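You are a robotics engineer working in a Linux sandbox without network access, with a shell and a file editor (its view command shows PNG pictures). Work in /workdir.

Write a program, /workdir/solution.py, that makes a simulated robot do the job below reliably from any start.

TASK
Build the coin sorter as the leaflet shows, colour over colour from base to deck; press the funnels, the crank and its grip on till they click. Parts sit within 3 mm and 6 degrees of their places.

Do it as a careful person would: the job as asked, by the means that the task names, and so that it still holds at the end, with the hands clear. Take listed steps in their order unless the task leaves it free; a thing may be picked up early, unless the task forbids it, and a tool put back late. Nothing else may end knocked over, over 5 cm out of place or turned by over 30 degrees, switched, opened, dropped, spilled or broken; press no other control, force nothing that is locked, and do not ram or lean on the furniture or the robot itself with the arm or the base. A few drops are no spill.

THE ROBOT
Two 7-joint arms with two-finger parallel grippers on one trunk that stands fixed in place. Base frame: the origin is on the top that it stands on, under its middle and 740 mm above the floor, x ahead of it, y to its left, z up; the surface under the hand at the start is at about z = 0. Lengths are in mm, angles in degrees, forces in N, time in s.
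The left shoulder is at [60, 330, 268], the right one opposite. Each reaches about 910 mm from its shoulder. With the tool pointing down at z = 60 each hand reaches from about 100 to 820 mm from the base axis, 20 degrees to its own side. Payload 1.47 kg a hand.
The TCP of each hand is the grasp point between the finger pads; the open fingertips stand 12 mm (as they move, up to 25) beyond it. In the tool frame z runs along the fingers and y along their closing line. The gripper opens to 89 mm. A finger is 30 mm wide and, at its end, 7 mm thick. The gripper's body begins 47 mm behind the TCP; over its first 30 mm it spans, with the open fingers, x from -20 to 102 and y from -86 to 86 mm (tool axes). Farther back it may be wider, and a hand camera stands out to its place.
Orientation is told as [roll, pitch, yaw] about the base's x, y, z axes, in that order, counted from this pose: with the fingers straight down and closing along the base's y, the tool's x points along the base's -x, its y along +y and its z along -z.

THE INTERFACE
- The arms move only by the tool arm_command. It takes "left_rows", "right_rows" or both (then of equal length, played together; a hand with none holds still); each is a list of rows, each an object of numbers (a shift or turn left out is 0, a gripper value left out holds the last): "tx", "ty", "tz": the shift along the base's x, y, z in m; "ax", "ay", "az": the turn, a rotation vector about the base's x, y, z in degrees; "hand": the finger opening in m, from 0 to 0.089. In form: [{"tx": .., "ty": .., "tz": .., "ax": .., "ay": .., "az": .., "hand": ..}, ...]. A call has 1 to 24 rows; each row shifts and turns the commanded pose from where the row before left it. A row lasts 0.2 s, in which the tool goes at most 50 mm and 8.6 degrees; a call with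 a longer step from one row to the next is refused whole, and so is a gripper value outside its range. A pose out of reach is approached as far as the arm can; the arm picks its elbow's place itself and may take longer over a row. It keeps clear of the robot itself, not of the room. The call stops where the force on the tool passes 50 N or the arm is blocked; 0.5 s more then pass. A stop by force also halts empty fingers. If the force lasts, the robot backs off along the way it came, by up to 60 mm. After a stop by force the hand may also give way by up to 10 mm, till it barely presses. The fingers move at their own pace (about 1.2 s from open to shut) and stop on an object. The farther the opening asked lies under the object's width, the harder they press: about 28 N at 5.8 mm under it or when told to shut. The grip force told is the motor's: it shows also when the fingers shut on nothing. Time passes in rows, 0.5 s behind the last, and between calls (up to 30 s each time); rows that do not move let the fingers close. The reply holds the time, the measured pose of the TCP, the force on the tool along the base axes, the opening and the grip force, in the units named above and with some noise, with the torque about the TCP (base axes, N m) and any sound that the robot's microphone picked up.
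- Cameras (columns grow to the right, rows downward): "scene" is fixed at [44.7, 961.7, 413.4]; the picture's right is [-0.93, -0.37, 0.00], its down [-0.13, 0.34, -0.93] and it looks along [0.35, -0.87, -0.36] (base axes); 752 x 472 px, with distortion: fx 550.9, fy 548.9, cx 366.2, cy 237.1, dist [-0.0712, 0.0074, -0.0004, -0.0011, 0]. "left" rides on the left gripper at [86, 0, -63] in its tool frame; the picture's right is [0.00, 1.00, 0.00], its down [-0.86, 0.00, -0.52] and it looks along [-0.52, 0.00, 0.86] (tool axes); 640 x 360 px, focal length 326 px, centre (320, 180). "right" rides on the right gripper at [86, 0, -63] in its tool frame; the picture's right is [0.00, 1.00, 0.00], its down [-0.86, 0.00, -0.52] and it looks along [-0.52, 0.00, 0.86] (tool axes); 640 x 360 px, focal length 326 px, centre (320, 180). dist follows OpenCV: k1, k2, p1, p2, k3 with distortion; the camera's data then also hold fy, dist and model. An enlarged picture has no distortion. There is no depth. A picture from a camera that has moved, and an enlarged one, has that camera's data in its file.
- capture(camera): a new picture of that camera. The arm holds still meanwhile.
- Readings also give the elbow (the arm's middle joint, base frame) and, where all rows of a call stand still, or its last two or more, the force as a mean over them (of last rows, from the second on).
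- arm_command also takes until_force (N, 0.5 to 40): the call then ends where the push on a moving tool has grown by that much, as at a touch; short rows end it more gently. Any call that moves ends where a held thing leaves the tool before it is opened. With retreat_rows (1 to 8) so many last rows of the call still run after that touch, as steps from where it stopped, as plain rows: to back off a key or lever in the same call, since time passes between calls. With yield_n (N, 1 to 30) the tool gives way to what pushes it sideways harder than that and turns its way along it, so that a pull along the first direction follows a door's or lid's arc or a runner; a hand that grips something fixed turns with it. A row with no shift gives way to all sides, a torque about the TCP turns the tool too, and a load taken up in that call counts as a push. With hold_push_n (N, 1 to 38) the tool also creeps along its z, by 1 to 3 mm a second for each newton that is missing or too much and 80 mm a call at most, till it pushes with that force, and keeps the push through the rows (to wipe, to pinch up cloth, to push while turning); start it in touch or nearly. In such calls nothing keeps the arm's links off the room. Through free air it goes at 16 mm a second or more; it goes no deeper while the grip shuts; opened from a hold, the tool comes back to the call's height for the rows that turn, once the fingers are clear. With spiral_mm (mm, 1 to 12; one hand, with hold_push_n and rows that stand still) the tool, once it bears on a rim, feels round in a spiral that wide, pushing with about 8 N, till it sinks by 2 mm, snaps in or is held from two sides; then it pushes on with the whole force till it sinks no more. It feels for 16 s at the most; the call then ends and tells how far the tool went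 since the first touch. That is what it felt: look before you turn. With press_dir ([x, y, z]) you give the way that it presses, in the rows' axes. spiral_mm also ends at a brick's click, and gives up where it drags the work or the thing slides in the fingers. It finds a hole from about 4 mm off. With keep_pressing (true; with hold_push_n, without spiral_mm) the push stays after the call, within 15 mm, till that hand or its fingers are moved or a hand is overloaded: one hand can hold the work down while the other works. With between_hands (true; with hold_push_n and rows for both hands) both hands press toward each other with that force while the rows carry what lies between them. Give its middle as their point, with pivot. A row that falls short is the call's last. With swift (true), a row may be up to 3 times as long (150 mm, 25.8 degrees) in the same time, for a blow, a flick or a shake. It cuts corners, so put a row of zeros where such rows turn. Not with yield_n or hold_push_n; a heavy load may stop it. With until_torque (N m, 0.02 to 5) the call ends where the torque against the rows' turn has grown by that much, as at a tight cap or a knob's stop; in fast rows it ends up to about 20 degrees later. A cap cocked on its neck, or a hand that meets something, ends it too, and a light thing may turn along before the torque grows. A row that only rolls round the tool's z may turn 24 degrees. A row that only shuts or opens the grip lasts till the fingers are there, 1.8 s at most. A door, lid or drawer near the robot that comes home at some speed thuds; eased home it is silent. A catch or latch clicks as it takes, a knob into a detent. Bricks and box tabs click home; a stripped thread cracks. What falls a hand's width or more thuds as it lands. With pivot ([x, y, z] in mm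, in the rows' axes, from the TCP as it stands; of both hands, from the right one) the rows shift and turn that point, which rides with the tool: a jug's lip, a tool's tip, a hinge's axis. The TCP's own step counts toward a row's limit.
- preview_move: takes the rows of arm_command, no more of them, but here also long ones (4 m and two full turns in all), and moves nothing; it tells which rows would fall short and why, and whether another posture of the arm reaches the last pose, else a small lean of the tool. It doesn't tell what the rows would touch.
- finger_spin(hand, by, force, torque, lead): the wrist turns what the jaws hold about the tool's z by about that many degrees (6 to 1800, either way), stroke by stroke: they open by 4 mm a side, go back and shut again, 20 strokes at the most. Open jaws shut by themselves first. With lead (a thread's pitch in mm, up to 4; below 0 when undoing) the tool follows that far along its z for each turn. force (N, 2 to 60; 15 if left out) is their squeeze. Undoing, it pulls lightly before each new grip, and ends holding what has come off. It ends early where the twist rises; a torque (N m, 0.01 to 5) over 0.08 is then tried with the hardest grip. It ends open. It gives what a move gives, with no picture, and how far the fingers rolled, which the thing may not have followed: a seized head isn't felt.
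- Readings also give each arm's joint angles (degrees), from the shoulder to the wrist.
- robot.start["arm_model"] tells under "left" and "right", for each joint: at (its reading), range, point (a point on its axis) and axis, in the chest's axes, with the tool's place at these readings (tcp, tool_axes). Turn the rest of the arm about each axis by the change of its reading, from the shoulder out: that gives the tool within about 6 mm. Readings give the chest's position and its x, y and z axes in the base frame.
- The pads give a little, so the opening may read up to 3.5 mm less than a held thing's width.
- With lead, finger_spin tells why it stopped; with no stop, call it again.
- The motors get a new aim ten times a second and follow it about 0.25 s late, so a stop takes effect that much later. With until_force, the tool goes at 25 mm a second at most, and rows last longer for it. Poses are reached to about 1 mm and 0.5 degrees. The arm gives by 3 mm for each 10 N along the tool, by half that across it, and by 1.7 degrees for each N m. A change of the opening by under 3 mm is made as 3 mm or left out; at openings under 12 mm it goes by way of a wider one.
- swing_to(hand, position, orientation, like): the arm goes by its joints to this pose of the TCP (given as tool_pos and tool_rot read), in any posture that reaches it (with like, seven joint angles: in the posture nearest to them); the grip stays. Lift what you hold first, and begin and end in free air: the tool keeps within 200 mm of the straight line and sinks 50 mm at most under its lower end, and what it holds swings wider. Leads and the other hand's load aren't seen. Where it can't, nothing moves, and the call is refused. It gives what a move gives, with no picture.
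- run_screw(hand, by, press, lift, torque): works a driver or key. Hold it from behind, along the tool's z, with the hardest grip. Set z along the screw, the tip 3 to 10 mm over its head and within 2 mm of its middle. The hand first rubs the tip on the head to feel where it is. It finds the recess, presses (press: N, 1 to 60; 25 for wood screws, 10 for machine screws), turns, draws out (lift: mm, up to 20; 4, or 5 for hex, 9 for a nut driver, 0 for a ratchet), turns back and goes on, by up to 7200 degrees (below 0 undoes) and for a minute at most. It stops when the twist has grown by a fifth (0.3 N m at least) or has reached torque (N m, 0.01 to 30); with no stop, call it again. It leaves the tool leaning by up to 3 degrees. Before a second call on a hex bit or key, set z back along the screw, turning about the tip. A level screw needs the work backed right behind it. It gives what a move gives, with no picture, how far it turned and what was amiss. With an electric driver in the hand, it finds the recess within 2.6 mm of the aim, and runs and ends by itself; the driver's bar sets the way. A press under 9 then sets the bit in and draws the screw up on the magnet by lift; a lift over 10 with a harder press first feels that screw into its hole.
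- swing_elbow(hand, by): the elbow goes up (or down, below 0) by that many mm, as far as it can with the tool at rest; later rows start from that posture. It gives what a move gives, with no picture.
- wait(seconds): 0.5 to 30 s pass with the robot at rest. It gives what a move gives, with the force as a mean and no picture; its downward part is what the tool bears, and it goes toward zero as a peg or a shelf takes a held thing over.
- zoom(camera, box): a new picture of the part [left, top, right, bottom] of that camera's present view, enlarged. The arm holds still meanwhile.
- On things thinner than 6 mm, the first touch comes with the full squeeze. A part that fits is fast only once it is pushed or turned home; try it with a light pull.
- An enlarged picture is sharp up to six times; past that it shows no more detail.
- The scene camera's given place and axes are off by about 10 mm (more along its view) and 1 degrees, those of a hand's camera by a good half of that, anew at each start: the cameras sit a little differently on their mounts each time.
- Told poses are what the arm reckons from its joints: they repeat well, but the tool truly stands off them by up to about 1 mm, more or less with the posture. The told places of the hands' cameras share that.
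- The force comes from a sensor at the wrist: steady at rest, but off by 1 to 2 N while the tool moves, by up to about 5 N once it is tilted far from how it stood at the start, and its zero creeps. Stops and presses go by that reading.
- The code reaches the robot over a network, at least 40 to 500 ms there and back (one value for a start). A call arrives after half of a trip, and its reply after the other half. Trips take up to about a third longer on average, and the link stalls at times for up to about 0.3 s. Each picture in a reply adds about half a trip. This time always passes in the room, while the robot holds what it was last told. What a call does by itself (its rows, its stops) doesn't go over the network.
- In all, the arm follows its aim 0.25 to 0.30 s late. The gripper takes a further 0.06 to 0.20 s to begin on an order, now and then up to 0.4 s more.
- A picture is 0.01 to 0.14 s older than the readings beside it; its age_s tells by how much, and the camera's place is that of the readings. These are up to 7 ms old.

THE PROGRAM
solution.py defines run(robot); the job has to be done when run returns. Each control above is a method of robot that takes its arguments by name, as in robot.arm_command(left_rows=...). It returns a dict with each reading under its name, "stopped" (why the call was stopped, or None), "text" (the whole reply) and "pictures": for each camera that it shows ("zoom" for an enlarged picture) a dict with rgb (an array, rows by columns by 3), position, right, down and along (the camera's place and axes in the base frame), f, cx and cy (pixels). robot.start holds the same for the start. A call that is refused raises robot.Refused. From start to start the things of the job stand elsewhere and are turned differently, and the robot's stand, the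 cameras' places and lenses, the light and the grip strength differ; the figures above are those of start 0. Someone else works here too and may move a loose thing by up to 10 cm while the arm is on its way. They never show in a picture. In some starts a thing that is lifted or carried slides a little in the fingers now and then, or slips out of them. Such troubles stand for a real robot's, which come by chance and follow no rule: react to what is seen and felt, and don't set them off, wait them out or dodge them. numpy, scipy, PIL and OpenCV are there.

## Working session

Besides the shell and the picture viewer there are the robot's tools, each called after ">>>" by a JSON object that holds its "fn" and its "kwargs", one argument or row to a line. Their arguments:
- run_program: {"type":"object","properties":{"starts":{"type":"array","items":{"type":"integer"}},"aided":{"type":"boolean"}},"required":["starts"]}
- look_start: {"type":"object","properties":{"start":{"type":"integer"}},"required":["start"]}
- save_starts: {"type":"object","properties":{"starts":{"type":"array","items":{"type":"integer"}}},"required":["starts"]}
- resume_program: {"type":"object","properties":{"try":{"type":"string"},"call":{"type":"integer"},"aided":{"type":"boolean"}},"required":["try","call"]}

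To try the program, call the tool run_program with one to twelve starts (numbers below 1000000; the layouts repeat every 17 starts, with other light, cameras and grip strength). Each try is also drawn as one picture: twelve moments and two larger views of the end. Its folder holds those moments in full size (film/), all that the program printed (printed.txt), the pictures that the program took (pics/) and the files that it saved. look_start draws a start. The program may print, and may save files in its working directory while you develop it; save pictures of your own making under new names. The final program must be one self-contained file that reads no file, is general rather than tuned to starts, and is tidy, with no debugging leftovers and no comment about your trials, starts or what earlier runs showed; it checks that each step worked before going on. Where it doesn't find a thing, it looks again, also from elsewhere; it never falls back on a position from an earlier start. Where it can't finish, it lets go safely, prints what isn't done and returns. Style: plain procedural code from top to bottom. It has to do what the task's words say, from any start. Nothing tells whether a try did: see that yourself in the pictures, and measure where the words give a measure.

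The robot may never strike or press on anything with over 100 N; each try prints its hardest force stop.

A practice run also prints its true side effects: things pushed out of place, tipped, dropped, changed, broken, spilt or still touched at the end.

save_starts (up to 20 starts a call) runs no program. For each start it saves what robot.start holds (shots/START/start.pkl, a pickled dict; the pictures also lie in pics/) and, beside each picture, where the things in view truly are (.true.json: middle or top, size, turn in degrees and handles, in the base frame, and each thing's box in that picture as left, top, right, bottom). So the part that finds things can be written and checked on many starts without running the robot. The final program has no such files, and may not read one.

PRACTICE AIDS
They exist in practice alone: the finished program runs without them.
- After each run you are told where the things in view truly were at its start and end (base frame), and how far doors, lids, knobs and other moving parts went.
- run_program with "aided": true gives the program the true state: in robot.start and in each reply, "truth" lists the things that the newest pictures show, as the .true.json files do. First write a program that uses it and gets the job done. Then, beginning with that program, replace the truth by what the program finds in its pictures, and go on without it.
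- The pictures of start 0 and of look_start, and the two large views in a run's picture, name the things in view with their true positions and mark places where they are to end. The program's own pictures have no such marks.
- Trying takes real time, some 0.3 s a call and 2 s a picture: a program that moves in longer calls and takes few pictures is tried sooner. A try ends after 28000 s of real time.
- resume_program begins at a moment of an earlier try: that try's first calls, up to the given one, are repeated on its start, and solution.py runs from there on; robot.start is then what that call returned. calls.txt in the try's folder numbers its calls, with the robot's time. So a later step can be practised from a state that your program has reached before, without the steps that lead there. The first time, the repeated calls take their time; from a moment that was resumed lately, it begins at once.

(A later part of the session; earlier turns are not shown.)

```bash
cd /workdir/dev/src; cat a_*.py b_*.py
```

```text
"""Build the coin sorter from its kit, in the order that the leaflet shows.

Lengths are in mm, angles in degrees, forces in N. A pose is a 4 x 4 matrix.
"""
from operator import itemgetter

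import cv2
import numpy as np
from scipy.optimize import least_squares
from scipy.spatial.transform import Rotation


class Record:
    """A bundle of named values."""

    def __init__(self, **values):
        vars(self).update(values)


class Setback(Exception):
    """A step did not work out; the text says why."""


class Lost(Setback):
    """A part is not where it was thought to be."""


# ---------------------------------------------------------------- poses

UP = np.array([0.0, 0.0, 1.0])


def turn(axis, angle):
    """Poses turned about x, y or z (axis 0, 1 or 2) by one angle or by an array of them."""
    angle = np.radians(np.asarray(angle, float))
    i, j = (axis + 1) % 3, (axis + 2) % 3
    pose = np.tile(np.eye(4), angle.shape + (1, 1))
    pose[..., i, i] = pose[..., j, j] = np.cos(angle)
    pose[..., j, i] = np.sin(angle)
    pose[..., i, j] = -np.sin(angle)
    return pose


def shift(x=0.0, y=0.0, z=0.0):
    pose = np.eye(4)
    pose[:3, 3] = x, y, z
    return pose


def varied(pose, change, pivot=(0, 0, 0)):
    """The pose shifted by change[:3] and turned by change[3:] about a point of its own."""
    centre = place(pose, np.asarray(pivot, float))
    spin = np.eye(4)
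    spin[:3, :3] = Rotation.from_rotvec(change[3:], degrees=True).as_matrix()
    return shift(*(centre + change[:3])) @ spin @ shift(*-centre) @ pose


def place(pose, points):
    """Points of a pose's own frame in the outer frame; a stack of poses gives a stack of them."""
    origin = pose[..., :3, 3] if pose.ndim == 2 else pose[..., None, :3, 3]
    return points @ np.swapaxes(pose[..., :3, :3], -1, -2) + origin


def norm(vectors):
    return np.sqrt((np.asarray(vectors) ** 2).sum(-1))


def unit(vectors):
    return vectors / np.maximum(norm(vectors), 1e-9)[..., None]


def angle_between(a, b):
    return np.degrees(np.arccos(np.clip((a * b).sum(-1), -1, 1)))


def around(radius, angles):
    angles = np.radians(np.asarray(angles, float))
    return np.stack([radius * np.cos(angles), radius * np.sin(angles)], -1)


inverse = np.linalg.inv
first = itemgetter(0)
FINGERS_DOWN = turn(1, 180)


# ---------------------------------------------------------------- solids and the kit

def lathe(profile, at=(0, 0)):
    """A solid made by turning a closed (radius, height) outline about an upright axis."""
    profile = np.array(profile, float)
    low = np.r_[np.subtract(at, profile[:, 0].max()), profile[:, 1].min()]
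    high = np.r_[np.add(at, profile[:, 0].max()), profile[:, 1].max()]
    return Record(outline=profile, axis=np.array(at, float), low=low, high=high)


def slab(outline, bottom, top):
    """A solid made by raising a closed (x, y) outline."""
    outline = np.array(outline, float)
    return Record(outline=outline, axis=None, low=np.r_[outline.min(0), bottom], high=np.r_[outline.max(0), top])


def block(x0, x1, y0, y1, bottom, top):
    return slab([(x0, y0), (x1, y0), (x1, y1), (x0, y1)], bottom, top)


def thing(name, solids, pose=None, **more):
    low = np.min([s.low for s in solids], 0)
    high = np.max([s.high for s in solids], 0)
    return Record(name=name, solids=solids, pose=pose, low=low, high=high, middle=(low + high) / 2, **more)


def outline_distance(outline, points, closed_on_axis):
    """Signed distance of plane points from a closed outline."""
    x, y = points[:, 0], points[:, 1]
    nearest = np.full(len(points), np.inf)
    inside = np.zeros(len(points), bool)
    for (ax, ay), (bx, by) in zip(outline, np.roll(outline, -1, 0)):
        if closed_on_axis and ax == bx == 0:
            continue
        dx, dy = bx - ax, by - ay
        t = np.clip(((x - ax) * dx + (y - ay) * dy) / (dx * dx + dy * dy), 0, 1)
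        nearest = np.minimum(nearest, (x - ax - t * dx) ** 2 + (y - ay - t * dy) ** 2)
        if dy:
            inside ^= ((ay > y) != (by > y)) & (x < ax + (y - ay) * dx / dy)
    return np.sqrt(nearest) * np.where(inside, -1, 1)


def distance(things, points, limit):
    """Signed distance of points from the nearest of the things, told up to the limit (one for each point)."""
    flat = points.reshape(-1, 3)
    best = np.broadcast_to(limit, points.shape[:-1]).astype(float).ravel()
    if not len(flat):
        return best.reshape(points.shape[:-1])
    low, high = flat.min(0) - best.max(), flat.max(0) + best.max()
    for item in things:
        centre = place(item.pose, item.middle)
        half = np.abs(item.pose[:3, :3]) @ (item.high - item.middle)
        if (centre + half < low).any() or (centre - half > high).any():
            continue
        own = (flat - item.pose[:3, 3]) @ item.pose[:3, :3]
        for solid in item.solids:
            gap = np.maximum(solid.low - own, own - solid.high)
            near = np.flatnonzero(np.maximum(np.maximum(gap[:, 0], gap[:, 1]), gap[:, 2]) < best)
            if not len(near):
                continue
            if solid.axis is None:
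                side, cap = outline_distance(solid.outline, own[near, :2], False), gap[near, 2]
                found = np.hypot(np.maximum(side, 0), np.maximum(cap, 0)) + np.minimum(np.maximum(side, cap), 0)
            else:
                found = outline_distance(solid.outline, np.c_[norm(own[near, :2] - solid.axis), own[near, 2]], True)
            best[near] = np.minimum(best[near], found)
    return best.reshape(points.shape[:-1])


def surface(solids, spacing):
    """Points spread over the faces of the solids."""
    points = []
    for solid in solids:
        for a, b in zip(solid.outline, np.roll(solid.outline, -1, 0)):
            for u, v in np.linspace(a, b, int(norm(b - a) / spacing) + 1, endpoint=False):
                if solid.axis is None:
                    points += [(u, v, solid.low[2]), (u, v, solid.high[2])]
                else:
                    count = 4 * int(np.pi * u / spacing / 2 + 1) if u else 1
                    points += [(*xy, v) for xy in solid.axis + around(u, np.arange(count) * 360 / count)]
    return np.array(points)


# The sorter's frame: x to its right and y to its back, as the leaflet's view from above has them.
SOCKETS = {'green': (-30, -30), 'red': (30, -30), 'blue': (30, 30), 'orange': (-30, 30)}
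TUBE_RADIUS = {'green': 12.45, 'red': 13.03, 'blue': 14.1, 'orange': 15.63}
CORNERS = [(-73, -73), (73, -73), (73, 73), (-73, 73)]
TRAY_TOP = 8.0
CRANK_ARM = 44.0


def part(kind, colour, solids, rests, marks=(), paint=None, period=0, two_ended=False):
    """A part of the kit, with its origin under its axis.

    rests are the angles at which it may lean as it lies about, the likeliest first; marks are circles
    (x, y, z, radius) that show on it; paint holds points of it by their colour; period is the turn about
    its axis after which it looks the same (0 where it is round).
    """
    name = f'{colour} {kind}' if kind in ('tube', 'funnel') else kind
    skin = surface(solids, 9.0)
    paint = paint or {colour: skin[np.random.default_rng(0).permutation(len(skin))[:24]]}
    return thing(name, solids, kind=kind, colour=colour, rests=rests, marks=marks, paint=paint, period=period,
                 two_ended=two_ended, skin=skin, ruled_out=[])


def painted_rings(radius, height):
    return {colour: np.c_[xy + around(radius, np.arange(0, 360, 45)), np.full(8, height)]
            for colour, xy in SOCKETS.items()}


def make_leaflet():
    sheet = block(-210, 210, -3, 0, 0, 297)
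    paper = {'cream': np.array([(x, 0, 4) for x in range(-200, 201, 20)], float)}
    return part('leaflet', 'cream', [sheet], [28], paint=paper, period=360)


def make_kit():
    """All parts, in the order of the leaflet."""
    rings = [(x, y, 21, r) for c, (x, y) in SOCKETS.items() for r in (25, TUBE_RADIUS[c] + 1.5)]
    kit = [part('base', 'dark', [block(-92, 92, -92, 92, 0, 21)], [0],
                rings + [(x, y, 21, 6.3) for x, y in CORNERS], painted_rings(21, 21), period=360)]
    for colour, r in TUBE_RADIUS.items():
        profile = [(r - 3.1, 0), (r - 0.6, 0), (r, 0.8), (r, 63.2), (r - 0.6, 64), (r - 3.1, 64)]
        kit.append(part('tube', colour, [lathe(profile)], [0, 90], two_ended=True))
    for colour, r in TUBE_RADIUS.items():
        profile = [(r + 1.2, 0), (r + 3.2, 0), (r + 3.2, 9), (22, 18), (22, 26), (19.4, 26), (r - 3.3, 9),
                   (r + 0.3, 8)]
        kit.append(part('funnel', colour, [lathe(profile)], [0, 18, 180, 75]))
    for _ in CORNERS:
        profile = [(0, 0), (4, 0), (5, 1), (5, 12), (9, 12), (9, 98), (5, 98), (5, 109), (4, 110), (0, 110)]
        kit.append(part('pillar', 'steel', [lathe(profile)], [0, 90], two_ended=True))
    lip = lathe([(64.5, 6), (66.5, 6), (66.5, 12), (64.5, 12)])
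    post = lathe([(0, 6), (6, 6), (6, 32.4), (4.4, 34), (0, 34)])
    marks = [(x, y, 6, 17) for x, y in SOCKETS.values()] + [(x, y, 5.3, 5.5) for x, y in CORNERS]
    kit.append(part('deck', 'cream', [block(-85, 85, -85, 85, 0, 6), lip, post], [0], marks,
                    painted_rings(15.5, 6), period=360))
    profile = [(59.7, 0), (62.2, 0), (63, 0.8), (63, 35.2), (62.2, 36), (59.7, 36)]
    kit.append(part('hopper ring', 'dark', [lathe(profile)], [0], two_ended=True))
    blade = [(57, -25.3), (57, -12.6), (57, 0), (57, 12.6), (57, 25.3), (29, 20), (29, 36.7), (29, 53.3), (29, 70)]
    star = [around(r, a + quarter) for quarter in (0, 90, 180, 270) for r, a in blade]
    hub = lathe([(0, 4), (13, 4), (13, 44), (5, 44), (5, 54), (4, 55), (0, 55)])
    kit.append(part('star wheel', 'yellow', [slab(star, 0, 4), hub], [0, 135], period=90))
    pin = lathe([(0, 12), (4, 12), (4, 21), (3.2, 22), (0, 22)], at=(CRANK_ARM, 0))
    kit.append(part('crank', 'dark', [block(-11, 54, -11, 11, 0, 12), pin], [0, 90, -90, 180],
                    [(0, 0, 12, 6.4), (0, 0, 0, 6.4)], period=360))
    profile = [(5.3, 0), (11, 0), (11, 26), (8, 30), (0, 30), (0, 11), (4.2, 11), (4.2, 1)]
    kit.append(part('grip', 'cream', [lathe(profile)], [90, 0, 180]))
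    return kit




def make_steps(kit):
    """The leaflet's steps: which part goes where on which other part, how deep it goes in, and whether it clicks."""
    named = {item.name: item for item in kit}
    base, deck, star, crank = (named[name] for name in ('base', 'deck', 'star wheel', 'crank'))
    pillars = [item for item in kit if item.kind == 'pillar']
    stages = [
        [(named[colour + ' tube'], base, shift(x, y, 9), 12, False) for colour, (x, y) in SOCKETS.items()],
        [(named[colour + ' funnel'], base, shift(x, y, 65), 8, True) for colour, (x, y) in SOCKETS.items()],
        [(pillar, base, shift(x, y, 9), 12, False) for pillar, (x, y) in zip(pillars, CORNERS)],
        [(deck, base, shift(z=107), 12, False)],
        [(named['hopper ring'], deck, shift(z=6), 6, False)],
        [(star, deck, shift(z=6.5), 28, False)],
        [(crank, star, shift(z=44), 11, True)],
        [(named['grip'], crank, shift(CRANK_ARM, 0, 12), 10, True)],
    ]
    return [[Record(item=item, anchor=anchor, offset=offset, depth=depth, clicks=clicks)
             for item, anchor, offset, depth, clicks in stage] for stage in stages]
# ---------------------------------------------------------------- the arms

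HANDS = ('right', 'left')
UPPER_ARM, FOREARM, WRIST = np.array([(52.5, 0, 293), (-77.5, 0, 342.5), (-76, 0, 247)])
# Balls (link, x, y, z, radius) that cover the right arm; the left one is its mirror image.
LINK_BALLS = np.array([
    (0, 0, 0, -70, 50), (0, 0, 0, 0, 54), (1, 0, 45, 0, 52), (1, 0, 82, 0, 50), (1, 0, 78, 60, 48),
    (1, 0, 40, 115, 50), (1, 0, 0, 165, 48), (2, -52, 0, -80, 48), (2, -25, 0, -35, 50), (2, 0, 5, 0, 50),
    (3, 0, -35, 0, 50), (3, 0, -76, 0, 48), (3, -45, -62, 35, 48), (3, -72, -25, 85, 48), (3, -77, 0, 135, 46),
    (3, -77, 0, 185, 44), (4, 0, -10, -115, 42), (4, 0, -52, -70, 32), (4, 0, -72, -30, 30), (4, 0, -62, 0, 38),
    (5, 0, -10, 0, 44), (5, 0, 28, 0, 44), (5, -76, 0, -10, 46), (5, -76, 0, 35, 44), (5, -76, 0, 75, 42)], float)
# Balls (x, y, z, radius) in the tool frame: the gripper's body, the box on its back and the camera.
PALM_BALLS = np.array([
    (0, -28, -70, 25), (0, 0, -70, 25), (0, 28, -70, 25), (0, -20, -105, 35), (0, 20, -105, 35),
    (0, -16, -138, 38), (0, 16, -138, 38), (0, -48, -165, 14), (0, 48, -165, 14), (-38, 0, -96, 25),
    (-38, 0, -118, 25), (58, 0, -108, 14), (89, 0, -84, 23)], float)
OPEN = 88.0
ROOMY = 30.0


def fingertip(opening):
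    """How far the fingertips stand beyond the TCP; they swing on links."""
    return np.sqrt(55 ** 2 - (opening / 2 - 9) ** 2) - 30


def finger_solids(opening):
    tip, y = fingertip(opening), opening / 2
    pieces = [(15, 0, 7, tip - 10, tip), (15, 0, 14, tip - 34, tip - 10), (12, -1, 19, tip - 52, tip - 34),
              (9, 4, 40, tip - 75, tip - 52)]
    return [block(-half, half, *sorted((side * (y + inner), side * (y + outer))), z0, z1)
            for half, inner, outer, z0, z1 in pieces for side in (-1, 1)]


def gripper_balls(opening):
    """Balls in the tool frame that cover the gripper at this opening; the fingers are set with points."""
    tip, balls = fingertip(opening), []
    for side in (-1, 1):
        for out, back in ((0, 0), (7, 0), (0, 9), (14, 10), (0, 20), (14, 20), (0, 33), (14, 33)):
            balls += [(x, side * (opening / 2 + out), tip - back, 0) for x in np.linspace(-15, 15, 7)]
        balls += [(0, side * (opening / 2 + out), tip - back, 12) for out, back in ((8, 44), (22, 58), (35, 72))]
    return np.vstack([PALM_BALLS, balls])


def make_room():
    """What stands fixed, apart from the bench: the robot's feet and mast, and the room that the arms must keep to."""
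    foot = lathe([(0, 0), (64, 0), (64, 11), (47, 12), (47, 200), (0, 200)])
    leads = block(-95, -40, -25, 25, 0, 70)
    stand = [lathe([(0, 0), (52, 0), (52, 85), (0, 85)]), block(-95, 75, -28, 28, 60, 115)]
    mast = lathe([(0, 0), (28, 0), (28, 1100), (0, 1100)])
    bounds = [block(-900, 1500, -1500, -485, -50, 1500), block(725, 1500, -1500, 1500, -50, 1500)]
    return [thing('foot', [foot, leads], shift(60, -330, 0)), thing('foot', [foot, leads], shift(60, 330, 0)),
            thing('stand', stand, np.eye(4)), thing('mast', [mast], shift(0, 0, 100) @ turn(1, -16)),
            thing('bounds', bounds, np.eye(4))]


def make_arm(start, name):
    model = start['arm_model'][name]
    side = np.sign(model['axis'][0][2])
    return Record(name=name, shoulder=np.add(start['chest position'], model['point'][1]),
                  signs=np.array([side, 1, side, 1, side, 1, side]), limits=np.array(model['range']),
                  balls=LINK_BALLS * [1, 1, side, 1, 1], mount=np.eye(4), gains=np.ones(3),
                  rest=np.array(start[name + '_joint angles'], float), resting=True, aim=None,
                  load=None, grasp=None, width=0.0)


def link_poses(arm, joints):
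    """The poses of the six links and of the tool, for one posture or a stack of them."""
    angles = np.asarray(joints, float) * arm.signs
    offsets = {0: arm.shoulder, 3: UPPER_ARM, 4: FOREARM, 6: WRIST}
    poses, pose = [], np.eye(4)
    for i in range(7):
        pose = pose @ shift(*offsets.get(i, (0, 0, 0))) @ turn(1 if i % 2 else 2, angles[..., i])
        poses.append(pose)
    poses[2] = poses[2] @ shift(*UPPER_ARM)
    poses[6] = poses[6] @ turn(2, 180)
    return poses


def postures(arm, tool, margin=7.0):
    """All postures that give this pose of the tool, found by going through the last joint's range."""
    def bearing(v, i, j):
        return np.degrees(np.arctan2(v[..., i], v[..., j]))

    last = np.arange(-174.0, 175.0, 3.0)
    wrist = tool @ turn(2, 180 - last) @ shift(*-WRIST)
    reach = wrist[:, :3, 3] - arm.shoulder
    upper, fore = norm(UPPER_ARM), norm(FOREARM)
    found = []
    with np.errstate(invalid='ignore'):
        bend = np.degrees(np.arccos((norm(reach) ** 2 - upper ** 2 - fore ** 2) / (2 * upper * fore)))
        elbow = bend + bearing(UPPER_ARM, 0, 2) - bearing(FOREARM, 0, 2)
        in_forearm = turn(1, -elbow)[:, :3, :3] @ UPPER_ARM + FOREARM
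        in_wrist = np.einsum('nij,ni->nj', wrist[:, :3, :3], reach)
        spread = np.degrees(np.arccos(in_forearm[:, 2] / np.hypot(in_wrist[:, 0], in_wrist[:, 2])))
        for pitch in (spread - bearing(in_wrist, 0, 2), -spread - bearing(in_wrist, 0, 2)):
            pitched = np.einsum('nij,nj->ni', turn(1, pitch)[:, :3, :3], in_wrist)
            roll = bearing(in_forearm, 1, 0) - bearing(pitched, 1, 0)
            rest = wrist @ turn(1, -pitch) @ turn(2, -roll) @ turn(1, -elbow)
            for k in (1, -1):
                swivel = bearing(k * rest[:, :, 2], 1, 0)
                third = np.degrees(np.arctan2(k * rest[:, 2, 1], -k * rest[:, 2, 0]))
                found.append(np.c_[swivel, k * np.degrees(np.arccos(rest[:, 2, 2])), third, elbow, roll, pitch, last])
    joints = (np.concatenate(found) * arm.signs + 180) % 360 - 180
    return joints[((joints > arm.limits[:, 0] + margin) & (joints < arm.limits[:, 1] - margin)).all(1)]


def arm_balls(arm, joints):
    """Centres (posture, ball, xyz) and radii of the balls of the links and the palm, and the tool's poses."""
    poses = link_poses(arm, np.atleast_2d(joints))
    centres = [place(poses[i], arm.balls[arm.balls[:, 0] == i, 1:4]) for i in range(6)]
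    centres.append(place(poses[6], PALM_BALLS[:, :3]))
    return np.concatenate(centres, 1), np.r_[arm.balls[:, 4], PALM_BALLS[:, 3]], poses[6]


def obstacles(job, without=()):
    """Everything whose place is known, except what the hands carry."""
    skip = [*without, *(arm.load for arm in job.arms.values())]
    return [item for item in job.room + job.kit if item.pose is not None and item not in skip]


def room_for(things, centres, radii, limit=ROOMY):
    """The least gap between each set of balls and the things or the bench."""
    gaps = np.minimum(distance(things, centres, radii + limit), centres[..., 2]) - radii
    return gaps.min(-1)


def arm_room(job, arm, joints):
    """For each posture, the least gap around the arm's links: to the room, the other arm at rest and itself."""
    centres, radii, _ = arm_balls(arm, joints)
    link = np.r_[arm.balls[:, 0], np.full(len(PALM_BALLS), 6)]
    moving = (link >= 2) & (link <= 5)
    gap = room_for(obstacles(job), centres[:, moving], radii[moving])
    other = other_arm(job, arm)
    others, other_radii, tool = arm_balls(other, other.rest)
    others = np.concatenate([others, place(tool, np.array([(0, -30, -10), (0, 30, -10)]))], 1)
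    other_radii = np.r_[other_radii, 40, 40]
    pairs = [(link >= 2, others, other_radii + 15), (link >= 4, centres[:, link <= 2], radii[link <= 2]),
             (link == 6, centres[:, (link == 3) | (link == 4)], radii[(link == 3) | (link == 4)] - 10)]
    for own, fixed, fixed_radii in pairs:
        apart = norm(centres[:, own, None] - fixed[:, None]) - radii[own, None] - fixed_radii
        gap = np.minimum(gap, apart.min((1, 2)))
    return gap


def hand_balls(job, arm):
    """The gripper as it is now, with what it carries."""
    balls = gripper_balls(opening_of(job, arm))
    if arm.load is None:
        return balls
    skin = place(arm.grasp, arm.load.skin)
    return np.vstack([balls, np.c_[skin, np.zeros(len(skin))]])


def posture_cost(job, arm, joints):
    """Low for an upright elbow, a wrist that is not folded back, and joints clear of their ends and near at hand."""
    slack = np.minimum(joints - arm.limits[:, 0], arm.limits[:, 1] - joints)
    elbow_height = link_poses(arm, joints)[2][:, 2, 3]
    travel = np.abs(joints - joints_of(job, arm)) @ [1, 1, 1, 1, 1, 1, 0.25]
    return (np.maximum(25 - slack, 0).sum(1) + np.maximum(520 - elbow_height, 0) / 5 + travel / 12
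            + np.maximum(np.abs(joints[:, [0, 2, 4]]) - 90, 0).sum(1) / 3 + np.maximum(15 - joints[:, 5], 0) / 3)


def best_posture(job, arm, tools):
    """The best way to stand at the first of some poses so that the arm can go on through the others.

    Gives (cost, joints), or None.
    """
    starts = postures(arm, tools[0])
    if not len(starts):
        return None
    gap, current, drift = arm_room(job, arm, starts), starts, 0
    for tool in tools[1:]:
        options = postures(arm, tool)
        if not len(options):
            return None
        apart = norm(current[:, None] - options[None])
        current, drift = options[apart.argmin(1)], drift + apart.min(1)
        gap = np.minimum(gap, arm_room(job, arm, current))
    cost = (posture_cost(job, arm, starts) + posture_cost(job, arm, current)) / 2 + (ROOMY - gap) * 1.5 + drift / 10
    cost[(gap < 6) | (drift > 45 * (len(tools) - 1))] = np.inf
    for refused in job.refused:
        cost[np.abs(starts - refused).max(1) < 12] = np.inf
    best = cost.argmin()
    return (cost[best], starts[best]) if np.isfinite(cost[best]) else None


# ---------------------------------------------------------------- talking to the robot

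def order(job, control, **arguments):
    """Call the robot and keep its readings and the sounds that it heard."""
    reply = getattr(job.robot, control)(**arguments)
    job.readings.update({key: value for key, value in reply.items() if key.startswith(HANDS)})
    job.sounds += ' ' + str(reply.get('heard', ''))
    for arm in job.arms.values():
        if arm.load is not None:
            arm.load.pose = tool_of(job, arm) @ arm.grasp
    return reply


def other_arm(job, arm):
    return next(other for other in job.arms.values() if other is not arm)


def joints_of(job, arm):
    return np.array(job.readings[arm.name + '_joint angles'], float)


def opening_of(job, arm):
    return float(job.readings[arm.name + '_grip_width'])


def force_of(job, arm):
    return np.array(job.readings[arm.name + '_contact_force'], float)


def tool_of(job, arm):
    roll, pitch, yaw = job.readings[arm.name + '_tool_rot']
    return shift(*job.readings[arm.name + '_tool_pos']) @ turn(2, yaw) @ turn(1, pitch) @ turn(0, roll) @ FINGERS_DOWN


def rows_between(start, goal, stride):
    step = goal[:3, 3] - start[:3, 3]
    spin = Rotation.from_matrix(goal[:3, :3] @ start[:3, :3].T).as_rotvec(degrees=True)
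    count = int(min(24, max(norm(step) / stride, norm(spin) / 4) + 1))
    values = np.r_[step / 1000, spin] / count
    return [dict(zip(('tx', 'ty', 'tz', 'ax', 'ay', 'az'), values.tolist()))] * count


def move(job, arm, goal, stride=20.0, **options):
    """Take the tool straight to a pose. Tells whether it went all the way without being stopped."""
    start = arm.aim
    reply = order(job, 'arm_command', **{arm.name + '_rows': rows_between(start, goal, stride)}, **options)
    tool = tool_of(job, arm)
    if not reply['stopped'] and 'short' not in reply['text']:
        arm.aim = goal
        return True
    arm.aim = tool
    if "row's line" in reply['text']:
        line = unit(goal[:3, 3] - start[:3, 3])
        arm.aim = shift(*(line * (line @ (tool - start)[:3, 3]))) @ start
    return False


def pause(job):
    """Let the arms come to rest, and take fresh readings."""
    order(job, 'wait', seconds=0.5)


def set_fingers(job, arm, opening):
    order(job, 'arm_command', **{arm.name + '_rows': [{'hand': float(np.clip(opening, 0, OPEN)) / 1000}]})


def swing_room(job, arm, balls, postures_on_way):
    tools = link_poses(arm, postures_on_way)[6]
    gaps = room_for(obstacles(job), place(tools, balls[:, :3]), balls[:, 3])
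    return np.minimum(gaps, arm_room(job, arm, postures_on_way) + 10), tools


def plan_swings(job, arm, goal):
    """Postures by way of which the arm gets to the goal, in clear swings of its joints; or None."""
    start, balls = joints_of(job, arm), hand_balls(job, arm)
    end_gaps, end_tools = swing_room(job, arm, balls, np.array([start, goal]))
    margin = min(20.0, end_gaps.min() - 2)
    lean = angle_between(end_tools[:, :3, 2], -UP).max() + 30

    def clear(a, b):
        way = np.linspace(a, b, int(np.abs(b - a).max() / 4) + 3)
        tools = link_poses(arm, way)[6]
        path = tools[:, :3, 3]
        if (norm(path - np.linspace(path[0], path[-1], len(path))).max() > 150
                or path[:, 2].min() < min(path[0, 2], path[-1, 2]) - 35
                or angle_between(tools[:, :3, 2], -UP).max() > lean):
            return False
        return all(swing_room(job, arm, balls, way[k::3])[0].min() >= margin for k in range(3))

    def straightened(path):
        if len(path) == 1:
            return []
        k = next(k for k in range(len(path) - 1, 0, -1) if k == 1 or clear(path[0], path[k]))
        return [path[k]] + straightened(path[k:])

    if clear(start, goal):
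        return [goal]
    # Two trees of clear swings, first straight up from either end, then at random, until they meet.
    trees = [[[start]], [[goal]]]
    rises = [(side, height) for height in (50, 100, 170) for side in (0, 1)]
    for attempt in range(400):
        side = attempt % 2
        if attempt < len(rises):
            options = postures(arm, shift(z=rises[attempt][1]) @ end_tools[side])
            if not len(options):
                continue
            target = options[norm(options - trees[side][0][0]).argmin()]
        else:
            target = start + (goal - start) * job.dice.random() + job.dice.normal(0, 10 + attempt / 8, 7)
            target = np.clip(target, arm.limits[:, 0] + 8, arm.limits[:, 1] - 8)
        branch = min(trees[side], key=lambda path: norm(path[-1] - target))
        target = branch[-1] + (target - branch[-1]) * min(1, 60 / max(norm((target - branch[-1])[:6]), 1))
        if not clear(branch[-1], target):
            continue
        trees[side].append(branch + [target])
        for facing in sorted(trees[1 - side], key=lambda path: norm(path[-1] - target))[:4]:
            if clear(target, facing[-1]):
                path = branch + [target] + facing[::-1]
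                return straightened(path[::-1] if side else path)
    return None


def travel(job, arm, goal):
    """Bring the arm to a posture through free air; the other arm goes to its rest first."""
    park(job, other_arm(job, arm))
    arm.resting = False
    swings = plan_swings(job, arm, goal)
    if swings is None:
        job.refused.append(goal)
        raise Setback(f'the {arm.name} arm has no clear way')
    for joints in swings:
        tool = link_poses(arm, joints)[6]
        angles = Rotation.from_matrix((tool @ FINGERS_DOWN)[:3, :3]).as_euler('xyz', degrees=True)
        try:
            reply = order(job, 'swing_to', hand=arm.name, position=tool[:3, 3].tolist(),
                          orientation=angles.tolist(), like=joints.tolist())
        except job.robot.Refused:
            job.refused.append(goal)
            raise Setback(f'the {arm.name} arm refused the way')
        arm.aim = tool
        if reply['stopped']:
            arm.aim = tool_of(job, arm)
            job.refused.append(goal)
            raise Setback(f'the {arm.name} arm was stopped on its way')




def park(job, arm):
    if not arm.resting:
        travel(job, arm, arm.rest)
        arm.resting = True


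def choose_rest(job, arm):
    """Give the arm a place to wait in, high up on its own side, and take it there."""
    spot = shift(330, 1.25 * arm.shoulder[1] + 90 * (arm.shoulder[1] < 0), 350)
    options = [best_posture(job, arm, [spot @ turn(2, yaw) @ FINGERS_DOWN]) for yaw in range(0, 360, 30)]
    arm.rest, arm.resting = min(filter(None, options), key=first)[1], False
    park(job, arm)
```

```bash
cd /workdir/dev/src; cat c_*.py d_*.py e_*.py
```

```text
# ---------------------------------------------------------------- taking pictures

CAMERA_TILT = 31.2
CAMERA = shift(86, 0, -63) @ turn(1, -CAMERA_TILT) @ turn(2, 90)
FOCAL, PICTURE = 326.4, np.array([640, 360])


def photograph(job, arm, points=None):
    """A picture from the hand's camera; with points given, it is enlarged to just hold them."""
    pause(job)
    box = None
    if points is not None:
        seen = place(inverse(tool_of(job, arm) @ CAMERA @ arm.mount), points)
        pixels = seen[:, :2] / np.maximum(seen[:, 2:], 1) * FOCAL + PICTURE / 2
        share = max((np.ptp(pixels, axis=0) / PICTURE).max(), 0.25)
        if share < 0.8:
            half = np.array([16, 9]) * int(share * 20 + 1)
            centre = np.clip((pixels.min(0) + pixels.max(0)) / 2, half, PICTURE - half).astype(int)
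            box = np.r_[centre - half, centre + half].tolist()
    if box is None:
        picture = order(job, 'capture', camera=arm.name)['pictures'][arm.name]
    else:
        picture = order(job, 'zoom', camera=arm.name, box=box)['pictures']['zoom']
    tool = tool_of(job, arm)
    return Record(arm=arm, rgb=picture['rgb'], tool=tool, focal=picture['f'],
                  centre=np.array([picture['cx'], picture['cy']]) - 0.5,
                  fingers=thing('fingers', finger_solids(opening_of(job, arm)), tool), layers={})


def sight_is_clear(job, arm, joints, target):
    """Whether the camera, in this posture, sees the target past the robot's own links."""
    other = other_arm(job, arm)
    own, radii, tool = arm_balls(arm, joints)
    others, other_radii, _ = arm_balls(other, other.rest)
    links = len(arm.balls)
    centres, radii = np.r_[own[0, :links], others[0]], np.r_[radii[:links], other_radii]
    ray = np.linspace(place(tool[0], CAMERA[:3, 3]), target, 25)[3:-2]
    return (norm(ray[:, None] - centres) - radii).min() > 10 and distance(job.room, ray, 15).min() > 10


def go_and_face(job, arms, target, reach, lean=0.0, elsewhere=()):
    """Bring a hand's camera to look at the target from that far off, and tell which arm it is.

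    The view leans from the vertical by about lean; it comes from another side than the places in elsewhere.
    """
    for _ in range(4):
        options = []
        for tilt, yaw in ((tilt, yaw) for tilt in (0, 15, 30, 45) for yaw in range(0, 360, 30)):
            camera = shift(*target) @ turn(2, yaw + 90) @ turn(0, 180 - tilt) @ shift(z=-reach)
            tool = camera @ inverse(CAMERA)
            sameness = sum(max(0, 40 - angle_between(unit(eye - target), -camera[:3, 2])) for eye in elsewhere)
            for arm in arms:
                balls = hand_balls(job, arm)
                gap = room_for(obstacles(job), place(tool, balls[:, :3]), balls[:, 3])
                found = best_posture(job, arm, [tool]) if gap > 20 else None
                if found and sight_is_clear(job, arm, found[1], target):
                    cost = found[0] + 2 * abs(tilt - lean) + 3 * sameness + 15 * arm.resting
                    options.append((cost, arm, found[1]))
        if not options:
            break
        _, arm, joints = min(options, key=first)
        try:
            travel(job, arm, joints)
            return arm
        except Setback:
            continue
    raise Setback('no camera can be brought to look there')


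def surroundings(item, margin):
    """Points that enclose a thing with a margin, for a picture of it."""
    corners = np.mgrid[-1:2:2, -1:2:2, -1:2:2].reshape(3, -1).T
    return place(item.pose, item.middle + corners * (item.high - item.middle + margin))
# ---------------------------------------------------------------- fitting models to pictures

def camera_of(shot):
    return shot.tool @ CAMERA @ shot.arm.mount


def project(shot, points):
    camera = camera_of(shot)
    seen = (points - camera[:3, 3]) @ camera[:3, :3]
    return seen[..., :2] / np.maximum(seen[..., 2:], 1) * shot.focal + shot.centre


def in_picture(pixels, border=3):
    return ((pixels > border) & (pixels < PICTURE - 1 - border)).all(-1)


def creases_of(item):
    """Points along the edges of a model: place, direction, the two faces' normals, and how the edge bends."""
    spacing = max(3.0, norm(item.high - item.low) / 40)
    rows = []

    def add(*fields):
        count = max(len(field) for field in fields if np.ndim(field) == 2)
        rows.append(np.hstack([np.broadcast_to(field, (count, np.shape(field)[-1])) for field in fields]))

    def circle(centre, radius, before, after, bend):
        count = max(12, int(2 * np.pi * radius / spacing))
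        out = np.c_[around(1, np.arange(count) * 360 / count), np.zeros(count)]
        add(centre + radius * out, np.cross(UP, out), before[0] * out + before[1] * UP,
            after[0] * out + after[1] * UP, [bend])

    def line(a, b, before, after, bend):
        count = int(norm(b - a) / spacing) + 1
        add(a + (np.arange(count)[:, None] + 0.5) / count * (b - a), unit(b - a), before, after, [bend])

    for solid in item.solids:
        following = np.roll(solid.outline, -1, 0)
        normals = unit(following - solid.outline) @ [[0, -1], [1, 0]]
        for a, b, before, after in zip(solid.outline, following, np.roll(normals, 1, 0), normals):
            bend = np.degrees(np.arctan2(before[0] * after[1] - before[1] * after[0], before @ after))
            if solid.axis is None:
                bottom, top, side = solid.low[2], solid.high[2], np.r_[after, 0]
                line(np.r_[a, top], np.r_[b, top], side, UP, 90)
                line(np.r_[a, bottom], np.r_[b, bottom], side, -UP, 90)
                line(np.r_[a, bottom], np.r_[a, top], np.r_[before, 0], side, bend)
            elif a[0] > 0:
                circle(np.r_[solid.axis, a[1]], a[0], before, after, bend)
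    for x, y, z, radius in item.marks:
        face = (0, np.sign(z - item.low[2] - 0.1))
        circle(np.array([x, y, z]), radius, face, face, 90)
    return np.vstack(rows)


def contours(item, eye):
    """Points and directions of the lines that a model shows to an eye, all in the model's own frame."""
    if not hasattr(item, 'creases'):
        item.creases = creases_of(item)
    points, directions, before, after, bend = np.split(item.creases, [3, 6, 9, 12], axis=1)
    facing = np.c_[((eye - points) * before).sum(1), ((eye - points) * after).sum(1)] > 0
    shown = (facing.all(1) & (np.abs(bend[:, 0]) > 60)) | ((facing.sum(1) == 1) & (bend[:, 0] > 0))
    points, directions = [points[shown]], [directions[shown]]
    for solid in (solid for solid in item.solids if solid.axis is not None):
        towards = eye[:2] - solid.axis
        for a, b in zip(solid.outline, np.roll(solid.outline, -1, 0)):
            outward, upward = b[1] - a[1], a[0] - b[0]
            cosine = (outward * a[0] + upward * (a[1] - eye[2])) / max(outward * norm(towards), 1e-9)
            if outward > 2 and abs(cosine) < 0.95:
                for side in (-1, 1):
                    out = around(1, np.degrees(np.arctan2(towards[1], towards[0]) + side * np.arccos(cosine)))
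                    ends = np.r_[solid.axis + a[0] * out, a[1]], np.r_[solid.axis + b[0] * out, b[1]]
                    points.append(np.linspace(*ends, int(outward / 3) + 3)[1:-1])
                    directions.append(np.tile(unit(ends[1] - ends[0]), (len(points[-1]), 1)))
    return np.vstack(points), np.vstack(directions)


def unhidden(shot, points, things):
    """Which of the points the picture shows, past the things and the fingers."""
    eye = camera_of(shot)[:3, 3]
    shown = in_picture(project(shot, points)) & (points[:, 2] > -3)
    rays = points[shown, None] + unit(eye - points[shown])[:, None] * (np.linspace(1.2, 12, 45) ** 2)[:, None]
    near = np.linspace(points[shown], eye, 60)[:-4].swapaxes(0, 1)
    shown[shown] = (distance(things, rays, 0.0).min(1) > -0.2) & (distance([shot.fingers], near, 3.0).min(1) > 2)
    return shown


def shown_contours(shot, item, pose, things=()):
    points, directions = contours(item, place(inverse(pose), camera_of(shot)[:3, 3]))
    shown = unhidden(shot, place(pose, points), [Record(**{**vars(item), 'pose': pose}), *things])
    return points[shown], directions[shown]


def picture_lines(shot, pose, points, directions):
    """Where contour points lie in the picture, and which way they run there."""
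    pixels = project(shot, place(pose, points))
    return pixels, unit(project(shot, place(pose, points + 0.1 * directions)) - pixels)


def sample(layer, pixels):
    spots = pixels.reshape(-1, pixels.shape[-2], 2).astype(np.float32)
    values = cv2.remap(layer, spots, None, cv2.INTER_LINEAR, borderMode=cv2.BORDER_REPLICATE)
    return values.reshape(pixels.shape[:-1] + layer.shape[2:])


def tones(shot):
    """The picture, smoothed, on a scale on which edges count alike in light and shade."""
    if 'tones' not in shot.layers:
        shot.layers['tones'] = np.log(cv2.GaussianBlur(shot.rgb.astype(np.float32), (0, 0), 0.9) + 25)
    return shot.layers['tones']


def edges_near(shot, pixels, along, width):
    """For each point of a line, the offset across it of the likeliest edge; NaN where there is none."""
    across = along @ [[0, 1], [-1, 0]]
    offsets = np.arange(-width - 1.5, width + 1.6, 0.5)
    strip = pixels[:, None] + offsets[:, None] * across[:, None]
    behind, here, ahead = (sample(tones(shot), strip + step * along[:, None]) for step in (-1.5, 0, 1.5))
    mean = (behind + here + ahead) / 3
    strength = norm(mean[:, 2:] - mean[:, :-2])
    askew = norm(ahead - behind)[:, 2:-2] / 3
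    left, peak, right = strength[:, :-2], strength[:, 1:-1], strength[:, 2:]
    offsets = offsets[2:-2] + 0.25 * np.clip((left - right) / np.minimum(left + right - 2 * peak, -1e-6), -1, 1)
    merit = np.sqrt(np.minimum(peak, 0.4)) * np.exp(-(offsets / width) ** 2)
    merit *= (peak >= left) & (peak >= right) & (peak > 0.035) & (askew < 0.5 * peak)
    best = np.arange(len(pixels)), merit.argmax(1)
    return np.where(merit[best] > 0, offsets[best], np.nan)


def fit(item, pose, shots, slack, things=(), axes=np.eye(3), widths=(5, 3, 2, 1.5), mount_slack=()):
    """Shift and turn a model until its contours lie on the edges in the pictures.

    slack tells how far it may be off, in mm along the axes and in degrees about them. With mount_slack,
    the mount of the pictures' camera is put right as well. Gives the pose and the share of the contours found.
    """
    arm, mount = shots[0].arm, shots[0].arm.mount
    spread = np.r_[slack, mount_slack]

    def state(scaled):
        change = scaled * spread
        if len(mount_slack):
            arm.mount = varied(mount, change[6:])
        return varied(pose, np.r_[axes @ change[:3], axes @ change[3:6]], item.middle)

    def misses(scaled, matches):
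        moved = state(scaled)
        return [((project(shot, place(moved, points)) - edges) * across).sum(1)
                for shot, points, edges, across in matches]

    scaled, lines, share = np.zeros(len(spread)), [], 0.0
    for round_, width in enumerate(widths):
        moved, matches = state(scaled), []
        if round_ in (0, 2):
            lines = [(shot, *shown_contours(shot, item, moved, things)) for shot in shots]
            lines = [line for line in lines if len(line[1]) > 8]
        for shot, points, directions in lines:
            pixels, along = picture_lines(shot, moved, points, directions)
            offsets, across = edges_near(shot, pixels, along, width), along @ [[0, 1], [-1, 0]]
            found = np.isfinite(offsets)
            matches.append((shot, points[found], (pixels + offsets[:, None] * across)[found], across[found]))
        if sum(len(match[1]) for match in matches) < 8:
            return moved, 0.0
        for _ in range(3):
            miss = np.concatenate(misses(scaled, matches))
            slopes = np.array([np.concatenate(misses(scaled + step, matches)) - miss
                               for step in 1e-3 * np.eye(len(spread))]) / 1e-3
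            weights = min(1, 40 * len(matches) / len(miss)) / (1 + (3 * miss / width) ** 2) / (width / 3) ** 2
            scaled -= np.linalg.solve(slopes * weights @ slopes.T + np.eye(len(spread)),
                                      slopes * weights @ miss + scaled)
        share = np.exp(-np.concatenate(misses(scaled, matches)) ** 2 / 2).sum() / sum(len(line[1]) for line in lines)
    return state(scaled), share
# ---------------------------------------------------------------- finding things

BENCH = np.array([(-60.0, -450.0), (700.0, 660.0)])
# For each colour, the ramps of hue, saturation and brightness within which a pixel counts as it.
COLOURS = {
    'red': ((-30, -12, 12, 19), (0.15, 0.3, 9, 10), (0.1, 0.2, 9, 10)),
    'orange': ((12, 19, 28.5, 32), (0.25, 0.42, 9, 10), (0.15, 0.3, 9, 10)),
    'yellow': ((35.5, 39.5, 56, 70), (0.25, 0.38, 9, 10), (0.2, 0.4, 9, 10)),
    'green': ((60, 90, 150, 165), (0.1, 0.22, 9, 10), (0.08, 0.16, 9, 10)),
    'blue': ((180, 200, 235, 255), (0.12, 0.25, 9, 10), (0.08, 0.16, 9, 10)),
    'wood': ((27, 30.5, 38, 42), (0.2, 0.3, 0.62, 0.75), (0.4, 0.6, 9, 10)),
    'cream': ((-99, -98, 998, 999), (-2, -1, 0.27, 0.38), (0.65, 1.0, 9, 10)),
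    'dark': ((-99, -98, 998, 999), (-2, -1, 0.3, 0.55), (-2, -1, 0.6, 1.6)),
    'steel': ((-99, -98, 998, 999), (-2, -1, 0.45, 0.7), (-2, -1, 9, 10)),
}


def balance_white(arm, shots):
    """Set a camera's colour gains by the bench's wood, which fills most of the pictures."""
    spots = np.mgrid[100:550:10, -400:600:10, 0:1].reshape(3, -1).T
    pixels = np.vstack([sample(shot.rgb, project(shot, spots[unhidden(shot, spots, [])])) for shot in shots]) + 1.0
    tint = np.log(pixels / pixels[:, 1:2])
    warmth = tint[:, 0] - tint[:, 2]
    arm.gains = np.exp([0.19, 0, -0.33] - np.median(tint[warmth > np.median(warmth)], 0))


def colour_layer(shot, colour):
    """How well each pixel fits a colour, from 0 to 1."""
    if 'hsv' not in shot.layers:
        balanced = cv2.GaussianBlur(shot.rgb, (0, 0), 1) * shot.arm.gains
        hsv = cv2.cvtColor(balanced.astype(np.float32), cv2.COLOR_RGB2HSV)
        shot.layers['hsv'] = (hsv[..., 0] + 60) % 360 - 60, hsv[..., 1], hsv[..., 2] / 140
    if colour not in shot.layers:
        fits = [np.interp(values, ramp, (0, 1, 1, 0)) for values, ramp in zip(shot.layers['hsv'], COLOURS[colour])]
        shot.layers[colour] = np.prod(fits, 0).astype(np.float32)
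    return shot.layers[colour]


def edge_layers(shot, reach):
    """For each of eight directions, how clear (0 to 255) an edge runs that way within reach of each pixel."""
    if 'edges' not in shot.layers:
        dx, dy = (cv2.Sobel(tones(shot), cv2.CV_32F, *axis, scale=1 / 8) for axis in ((1, 0), (0, 1)))
        slopes = np.array([norm(dx * s - dy * c) for c, s in around(1, np.arange(8) * 22.5).tolist()])
        clear = np.clip((slopes - 1.5 * np.roll(slopes, 4, 0) - 0.015) / 0.05, 0, 1)
        shot.layers['edges'] = (clear * 255).astype(np.uint8)
    kernel = cv2.getStructuringElement(cv2.MORPH_ELLIPSE if reach < 8 else cv2.MORPH_RECT, (2 * reach + 1,) * 2)
    return np.array([cv2.dilate(layer, kernel).ravel() for layer in shot.layers['edges']])


def open_view(shot, things):
    """1 at the pixels that neither the fingers nor the things cover."""
    mask = np.zeros(PICTURE[::-1], np.uint8)
    mask[2:-2, 2:-2] = 1
    for item in [shot.fingers, *things]:
        for solid in item.solids:
            corners = place(item.pose, surface([solid], 25.0))
            corners = corners[place(inverse(camera_of(shot)), corners)[:, 2] > 30]
            if len(corners) > 2:
                cv2.fillConvexPoly(mask, cv2.convexHull(project(shot, corners).astype(np.int32)), 0)
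    return mask


def pixel_numbers(shot, points, shifts):
    """The number of the pixel under each point, for each shift of them all; those outside fall on the border."""
    camera = camera_of(shot)
    seen = ((points - camera[:3, 3]) @ camera[:3, :3]).T.astype(np.float32)
    seen = seen[:, None] + (shifts @ camera[:3, :3]).T.astype(np.float32)[..., None]
    scale = np.float32(shot.focal) / np.maximum(seen[2], 1)
    column, row = (np.clip(seen[k] * scale + np.float32(shot.centre[k] + 0.5), 0, PICTURE[k] - 1) for k in (0, 1))
    return row.astype(np.int32) * PICTURE[0] + column.astype(np.int32)


def resting_poses(item, leans):
    """The poses in which a thing may lie on the bench, with its middle over the origin."""
    poses = []
    for lean in leans:
        level = lean % 180 == 0
        period = item.period if level else 180 if item.two_ended else 360
        for yaw in np.arange(0, period or 1, 10 if item.period else 15):
            pose = turn(2, yaw) @ turn(0, lean)
            middle = place(pose, item.middle)
            poses.append(shift(-middle[0], -middle[1], -place(pose, item.skin)[:, 2].min()) @ pose)
    return poses


def search_view(item, shot, things, grain):
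    """What a search for the thing needs of a picture: its open pixels, its edges, and the pixels worth trying."""
    pixel_size = camera_of(shot)[2, 3] / shot.focal
    mask = open_view(shot, things)
    colour, points = next(iter(item.paint.items()))
    span = int(norm(item.middle - points).mean() / pixel_size) + 1
    coloured = cv2.blur(colour_layer(shot, colour) * mask, (2 * span + 1,) * 2) > 0.02
    crossed = edge_layers(shot, span)
    likely = (coloured & (mask > 0)).ravel() & (np.minimum(crossed[:4], crossed[4:]).max(0) > 128)
    return Record(shot=shot, mask=mask.ravel(), likely=likely,
                  edges=edge_layers(shot, max(1, round(1.6 * grain / pixel_size))))


def guesses(item, shots, things, area, leans, heights):
    """Poses within an area in which the thing's contours and colours roughly fit the pictures, the best first."""
    grain = max(norm(item.high - item.low) / 64, min(camera_of(shot)[2, 3] / shot.focal for shot in shots))
    steps = np.arange(-23, 24, 2) * grain
    grid = np.stack(np.meshgrid(steps, steps, heights), -1).reshape(-1, 3)
    views = [search_view(item, shot, [other for other in things if other.name != 'base'], grain) for shot in shots]
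    poses, found = resting_poses(item, leans), []
    centre = np.array([[0, 0, min(place(poses[0], item.middle)[2], 60)]])
    for x, y in np.mgrid[tuple(slice(low + 24 * grain, high + 24 * grain, 48 * grain)
                               for low, high in area.T)].reshape(2, -1).T:
        shifts = grid + (x, y, 0)
        shifts = shifts[(shifts[:, :2] < area[1]).all(1) & (distance(things, shifts + 6 * UP, 5.0) > 0)]
        pixels = [pixel_numbers(view.shot, centre, shifts)[:, 0] for view in views]
        seeing = [view for view, numbers in zip(views, pixels) if view.mask[numbers].any()]
        shifts = shifts[np.any([view.likely[numbers] for view, numbers in zip(views, pixels)], 0)]
        for pose in poses if len(shifts) else ():
            score, spot = best_shift(item, pose, seeing, shifts)
            found.append((score, shift(*spot) @ pose))
    return sorted((guess for guess in found if guess[0] > 0.1), key=first, reverse=True)


def best_shift(item, pose, views, shifts):
    """The best of the shifts of a pose, and its score."""
    painted, counted = np.zeros((2, len(item.paint), len(shifts)))
    for view in views:
        for k, (colour, points) in enumerate(item.paint.items()):
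            pixels = pixel_numbers(view.shot, place(pose, points), shifts)
            painted[k] += (colour_layer(view.shot, colour).ravel()[pixels] * view.mask[pixels]).sum(1)
            counted[k] += view.mask[pixels].sum(1)
    painted = (painted / (counted + 2)).mean(0)
    likely = painted > max(0.25, 0.6 * painted.max())
    if not likely.any():
        return 0, shifts[0]
    shifts, lined, counted = shifts[likely], 0, 0
    there = shift(*shifts.mean(0)) @ pose
    for view in views:
        points, directions = contours(item, place(inverse(there), camera_of(view.shot)[:3, 3]))
        points, directions = (values[::len(points) // 50 + 1] for values in (points, directions))
        along = picture_lines(view.shot, there, points, directions)[1]
        way = np.round(np.arctan2(along[:, 1], along[:, 0]) * 8 / np.pi).astype(int) % 8
        pixels = pixel_numbers(view.shot, place(pose, points), shifts)
        lined += (view.edges[way, pixels] * view.mask[pixels]).mean(1) / 255
        counted += view.mask[pixels].mean(1)
    scores = lined / (counted + 0.4) * np.sqrt(painted[likely])
    return scores.max(), shifts[scores.argmax()]


def paint_match(item, pose, shots, things=()):
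    """How well the colours in the pictures fit the thing in this pose, from 0 to 1."""
    matches = []
    for colour, points in item.paint.items():
        points = place(pose, points)
        values = [sample(colour_layer(shot, colour), project(shot, points))[unhidden(shot, points, things)]
                  for shot in shots]
        matches.append(np.concatenate(values))
    return np.mean([values.mean() for values in matches if len(values)] or [0])


def shown_part(item, pose, shots, things):
    """The largest part of the thing that one of the pictures shows, from 0 to 1."""
    return max(unhidden(shot, place(pose, item.skin[::len(item.skin) // 60 + 1]), things).mean() for shot in shots)


def settle(item, pose, shots, things, widths=(5, 3, 2, 1.5)):
    """Fit a thing that lies about: level, unless it fits clearly better when tilted. Gives (quality, pose)."""
    level, level_share = fit(item, pose, shots, [6, 6, 4, 0.05, 0.05, 10], things, widths=widths)
    tilted, tilted_share = fit(item, level, shots, [4, 4, 4, 10, 10, 5], things, widths=widths)
    pose, share = (tilted, tilted_share) if tilted_share > level_share + 0.08 else (level, level_share)
    askew = 4 < angle_between(pose[:3, 2], UP) % 90 < 86
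    return (share * min(1, paint_match(item, pose, shots, things) / 0.6) * (1 - 0.1 * askew)
            * min(1, shown_part(item, pose, shots, things) / 0.7)), pose


def find(item, shots, things, area=BENCH, leans=None, heights=(0, TRAY_TOP)):
    """The quality and the pose of the thing's best fit among those that lie free of the other things."""
    results, tried = [(0.0, None)], []
    grain = norm(item.high - item.low) / 64
    for score, pose in guesses(item, shots, things, area, item.rests if leans is None else leans, heights):
        middle = place(pose, item.middle)
        alike = [other for other in tried if norm(place(other, item.middle) - middle) < 20 * grain]
        if len(alike) > 3 or any(np.abs(other - pose)[:3, :3].max() < 0.4 for other in alike):
            continue
        if len(tried) == 10 or score < 0.6 * max(results, key=first)[0]:
            break
        tried.append(pose)
        if grain > 2:
            pose = fit(item, pose, shots, [12, 12, 4, 0.05, 0.05, 8], things, widths=(12, 8, 6))[0]
        quality, pose = settle(item, pose, shots, things)
        skin = place(pose, item.skin)
        if (distance(things, np.r_[skin, skin + 6 * UP], 0.0).min() > -2.5
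                and all(norm(place(pose, item.middle) - spot) > 15 for spot in item.ruled_out)):
            results.append((quality, pose))
    return max(results, key=first)
```

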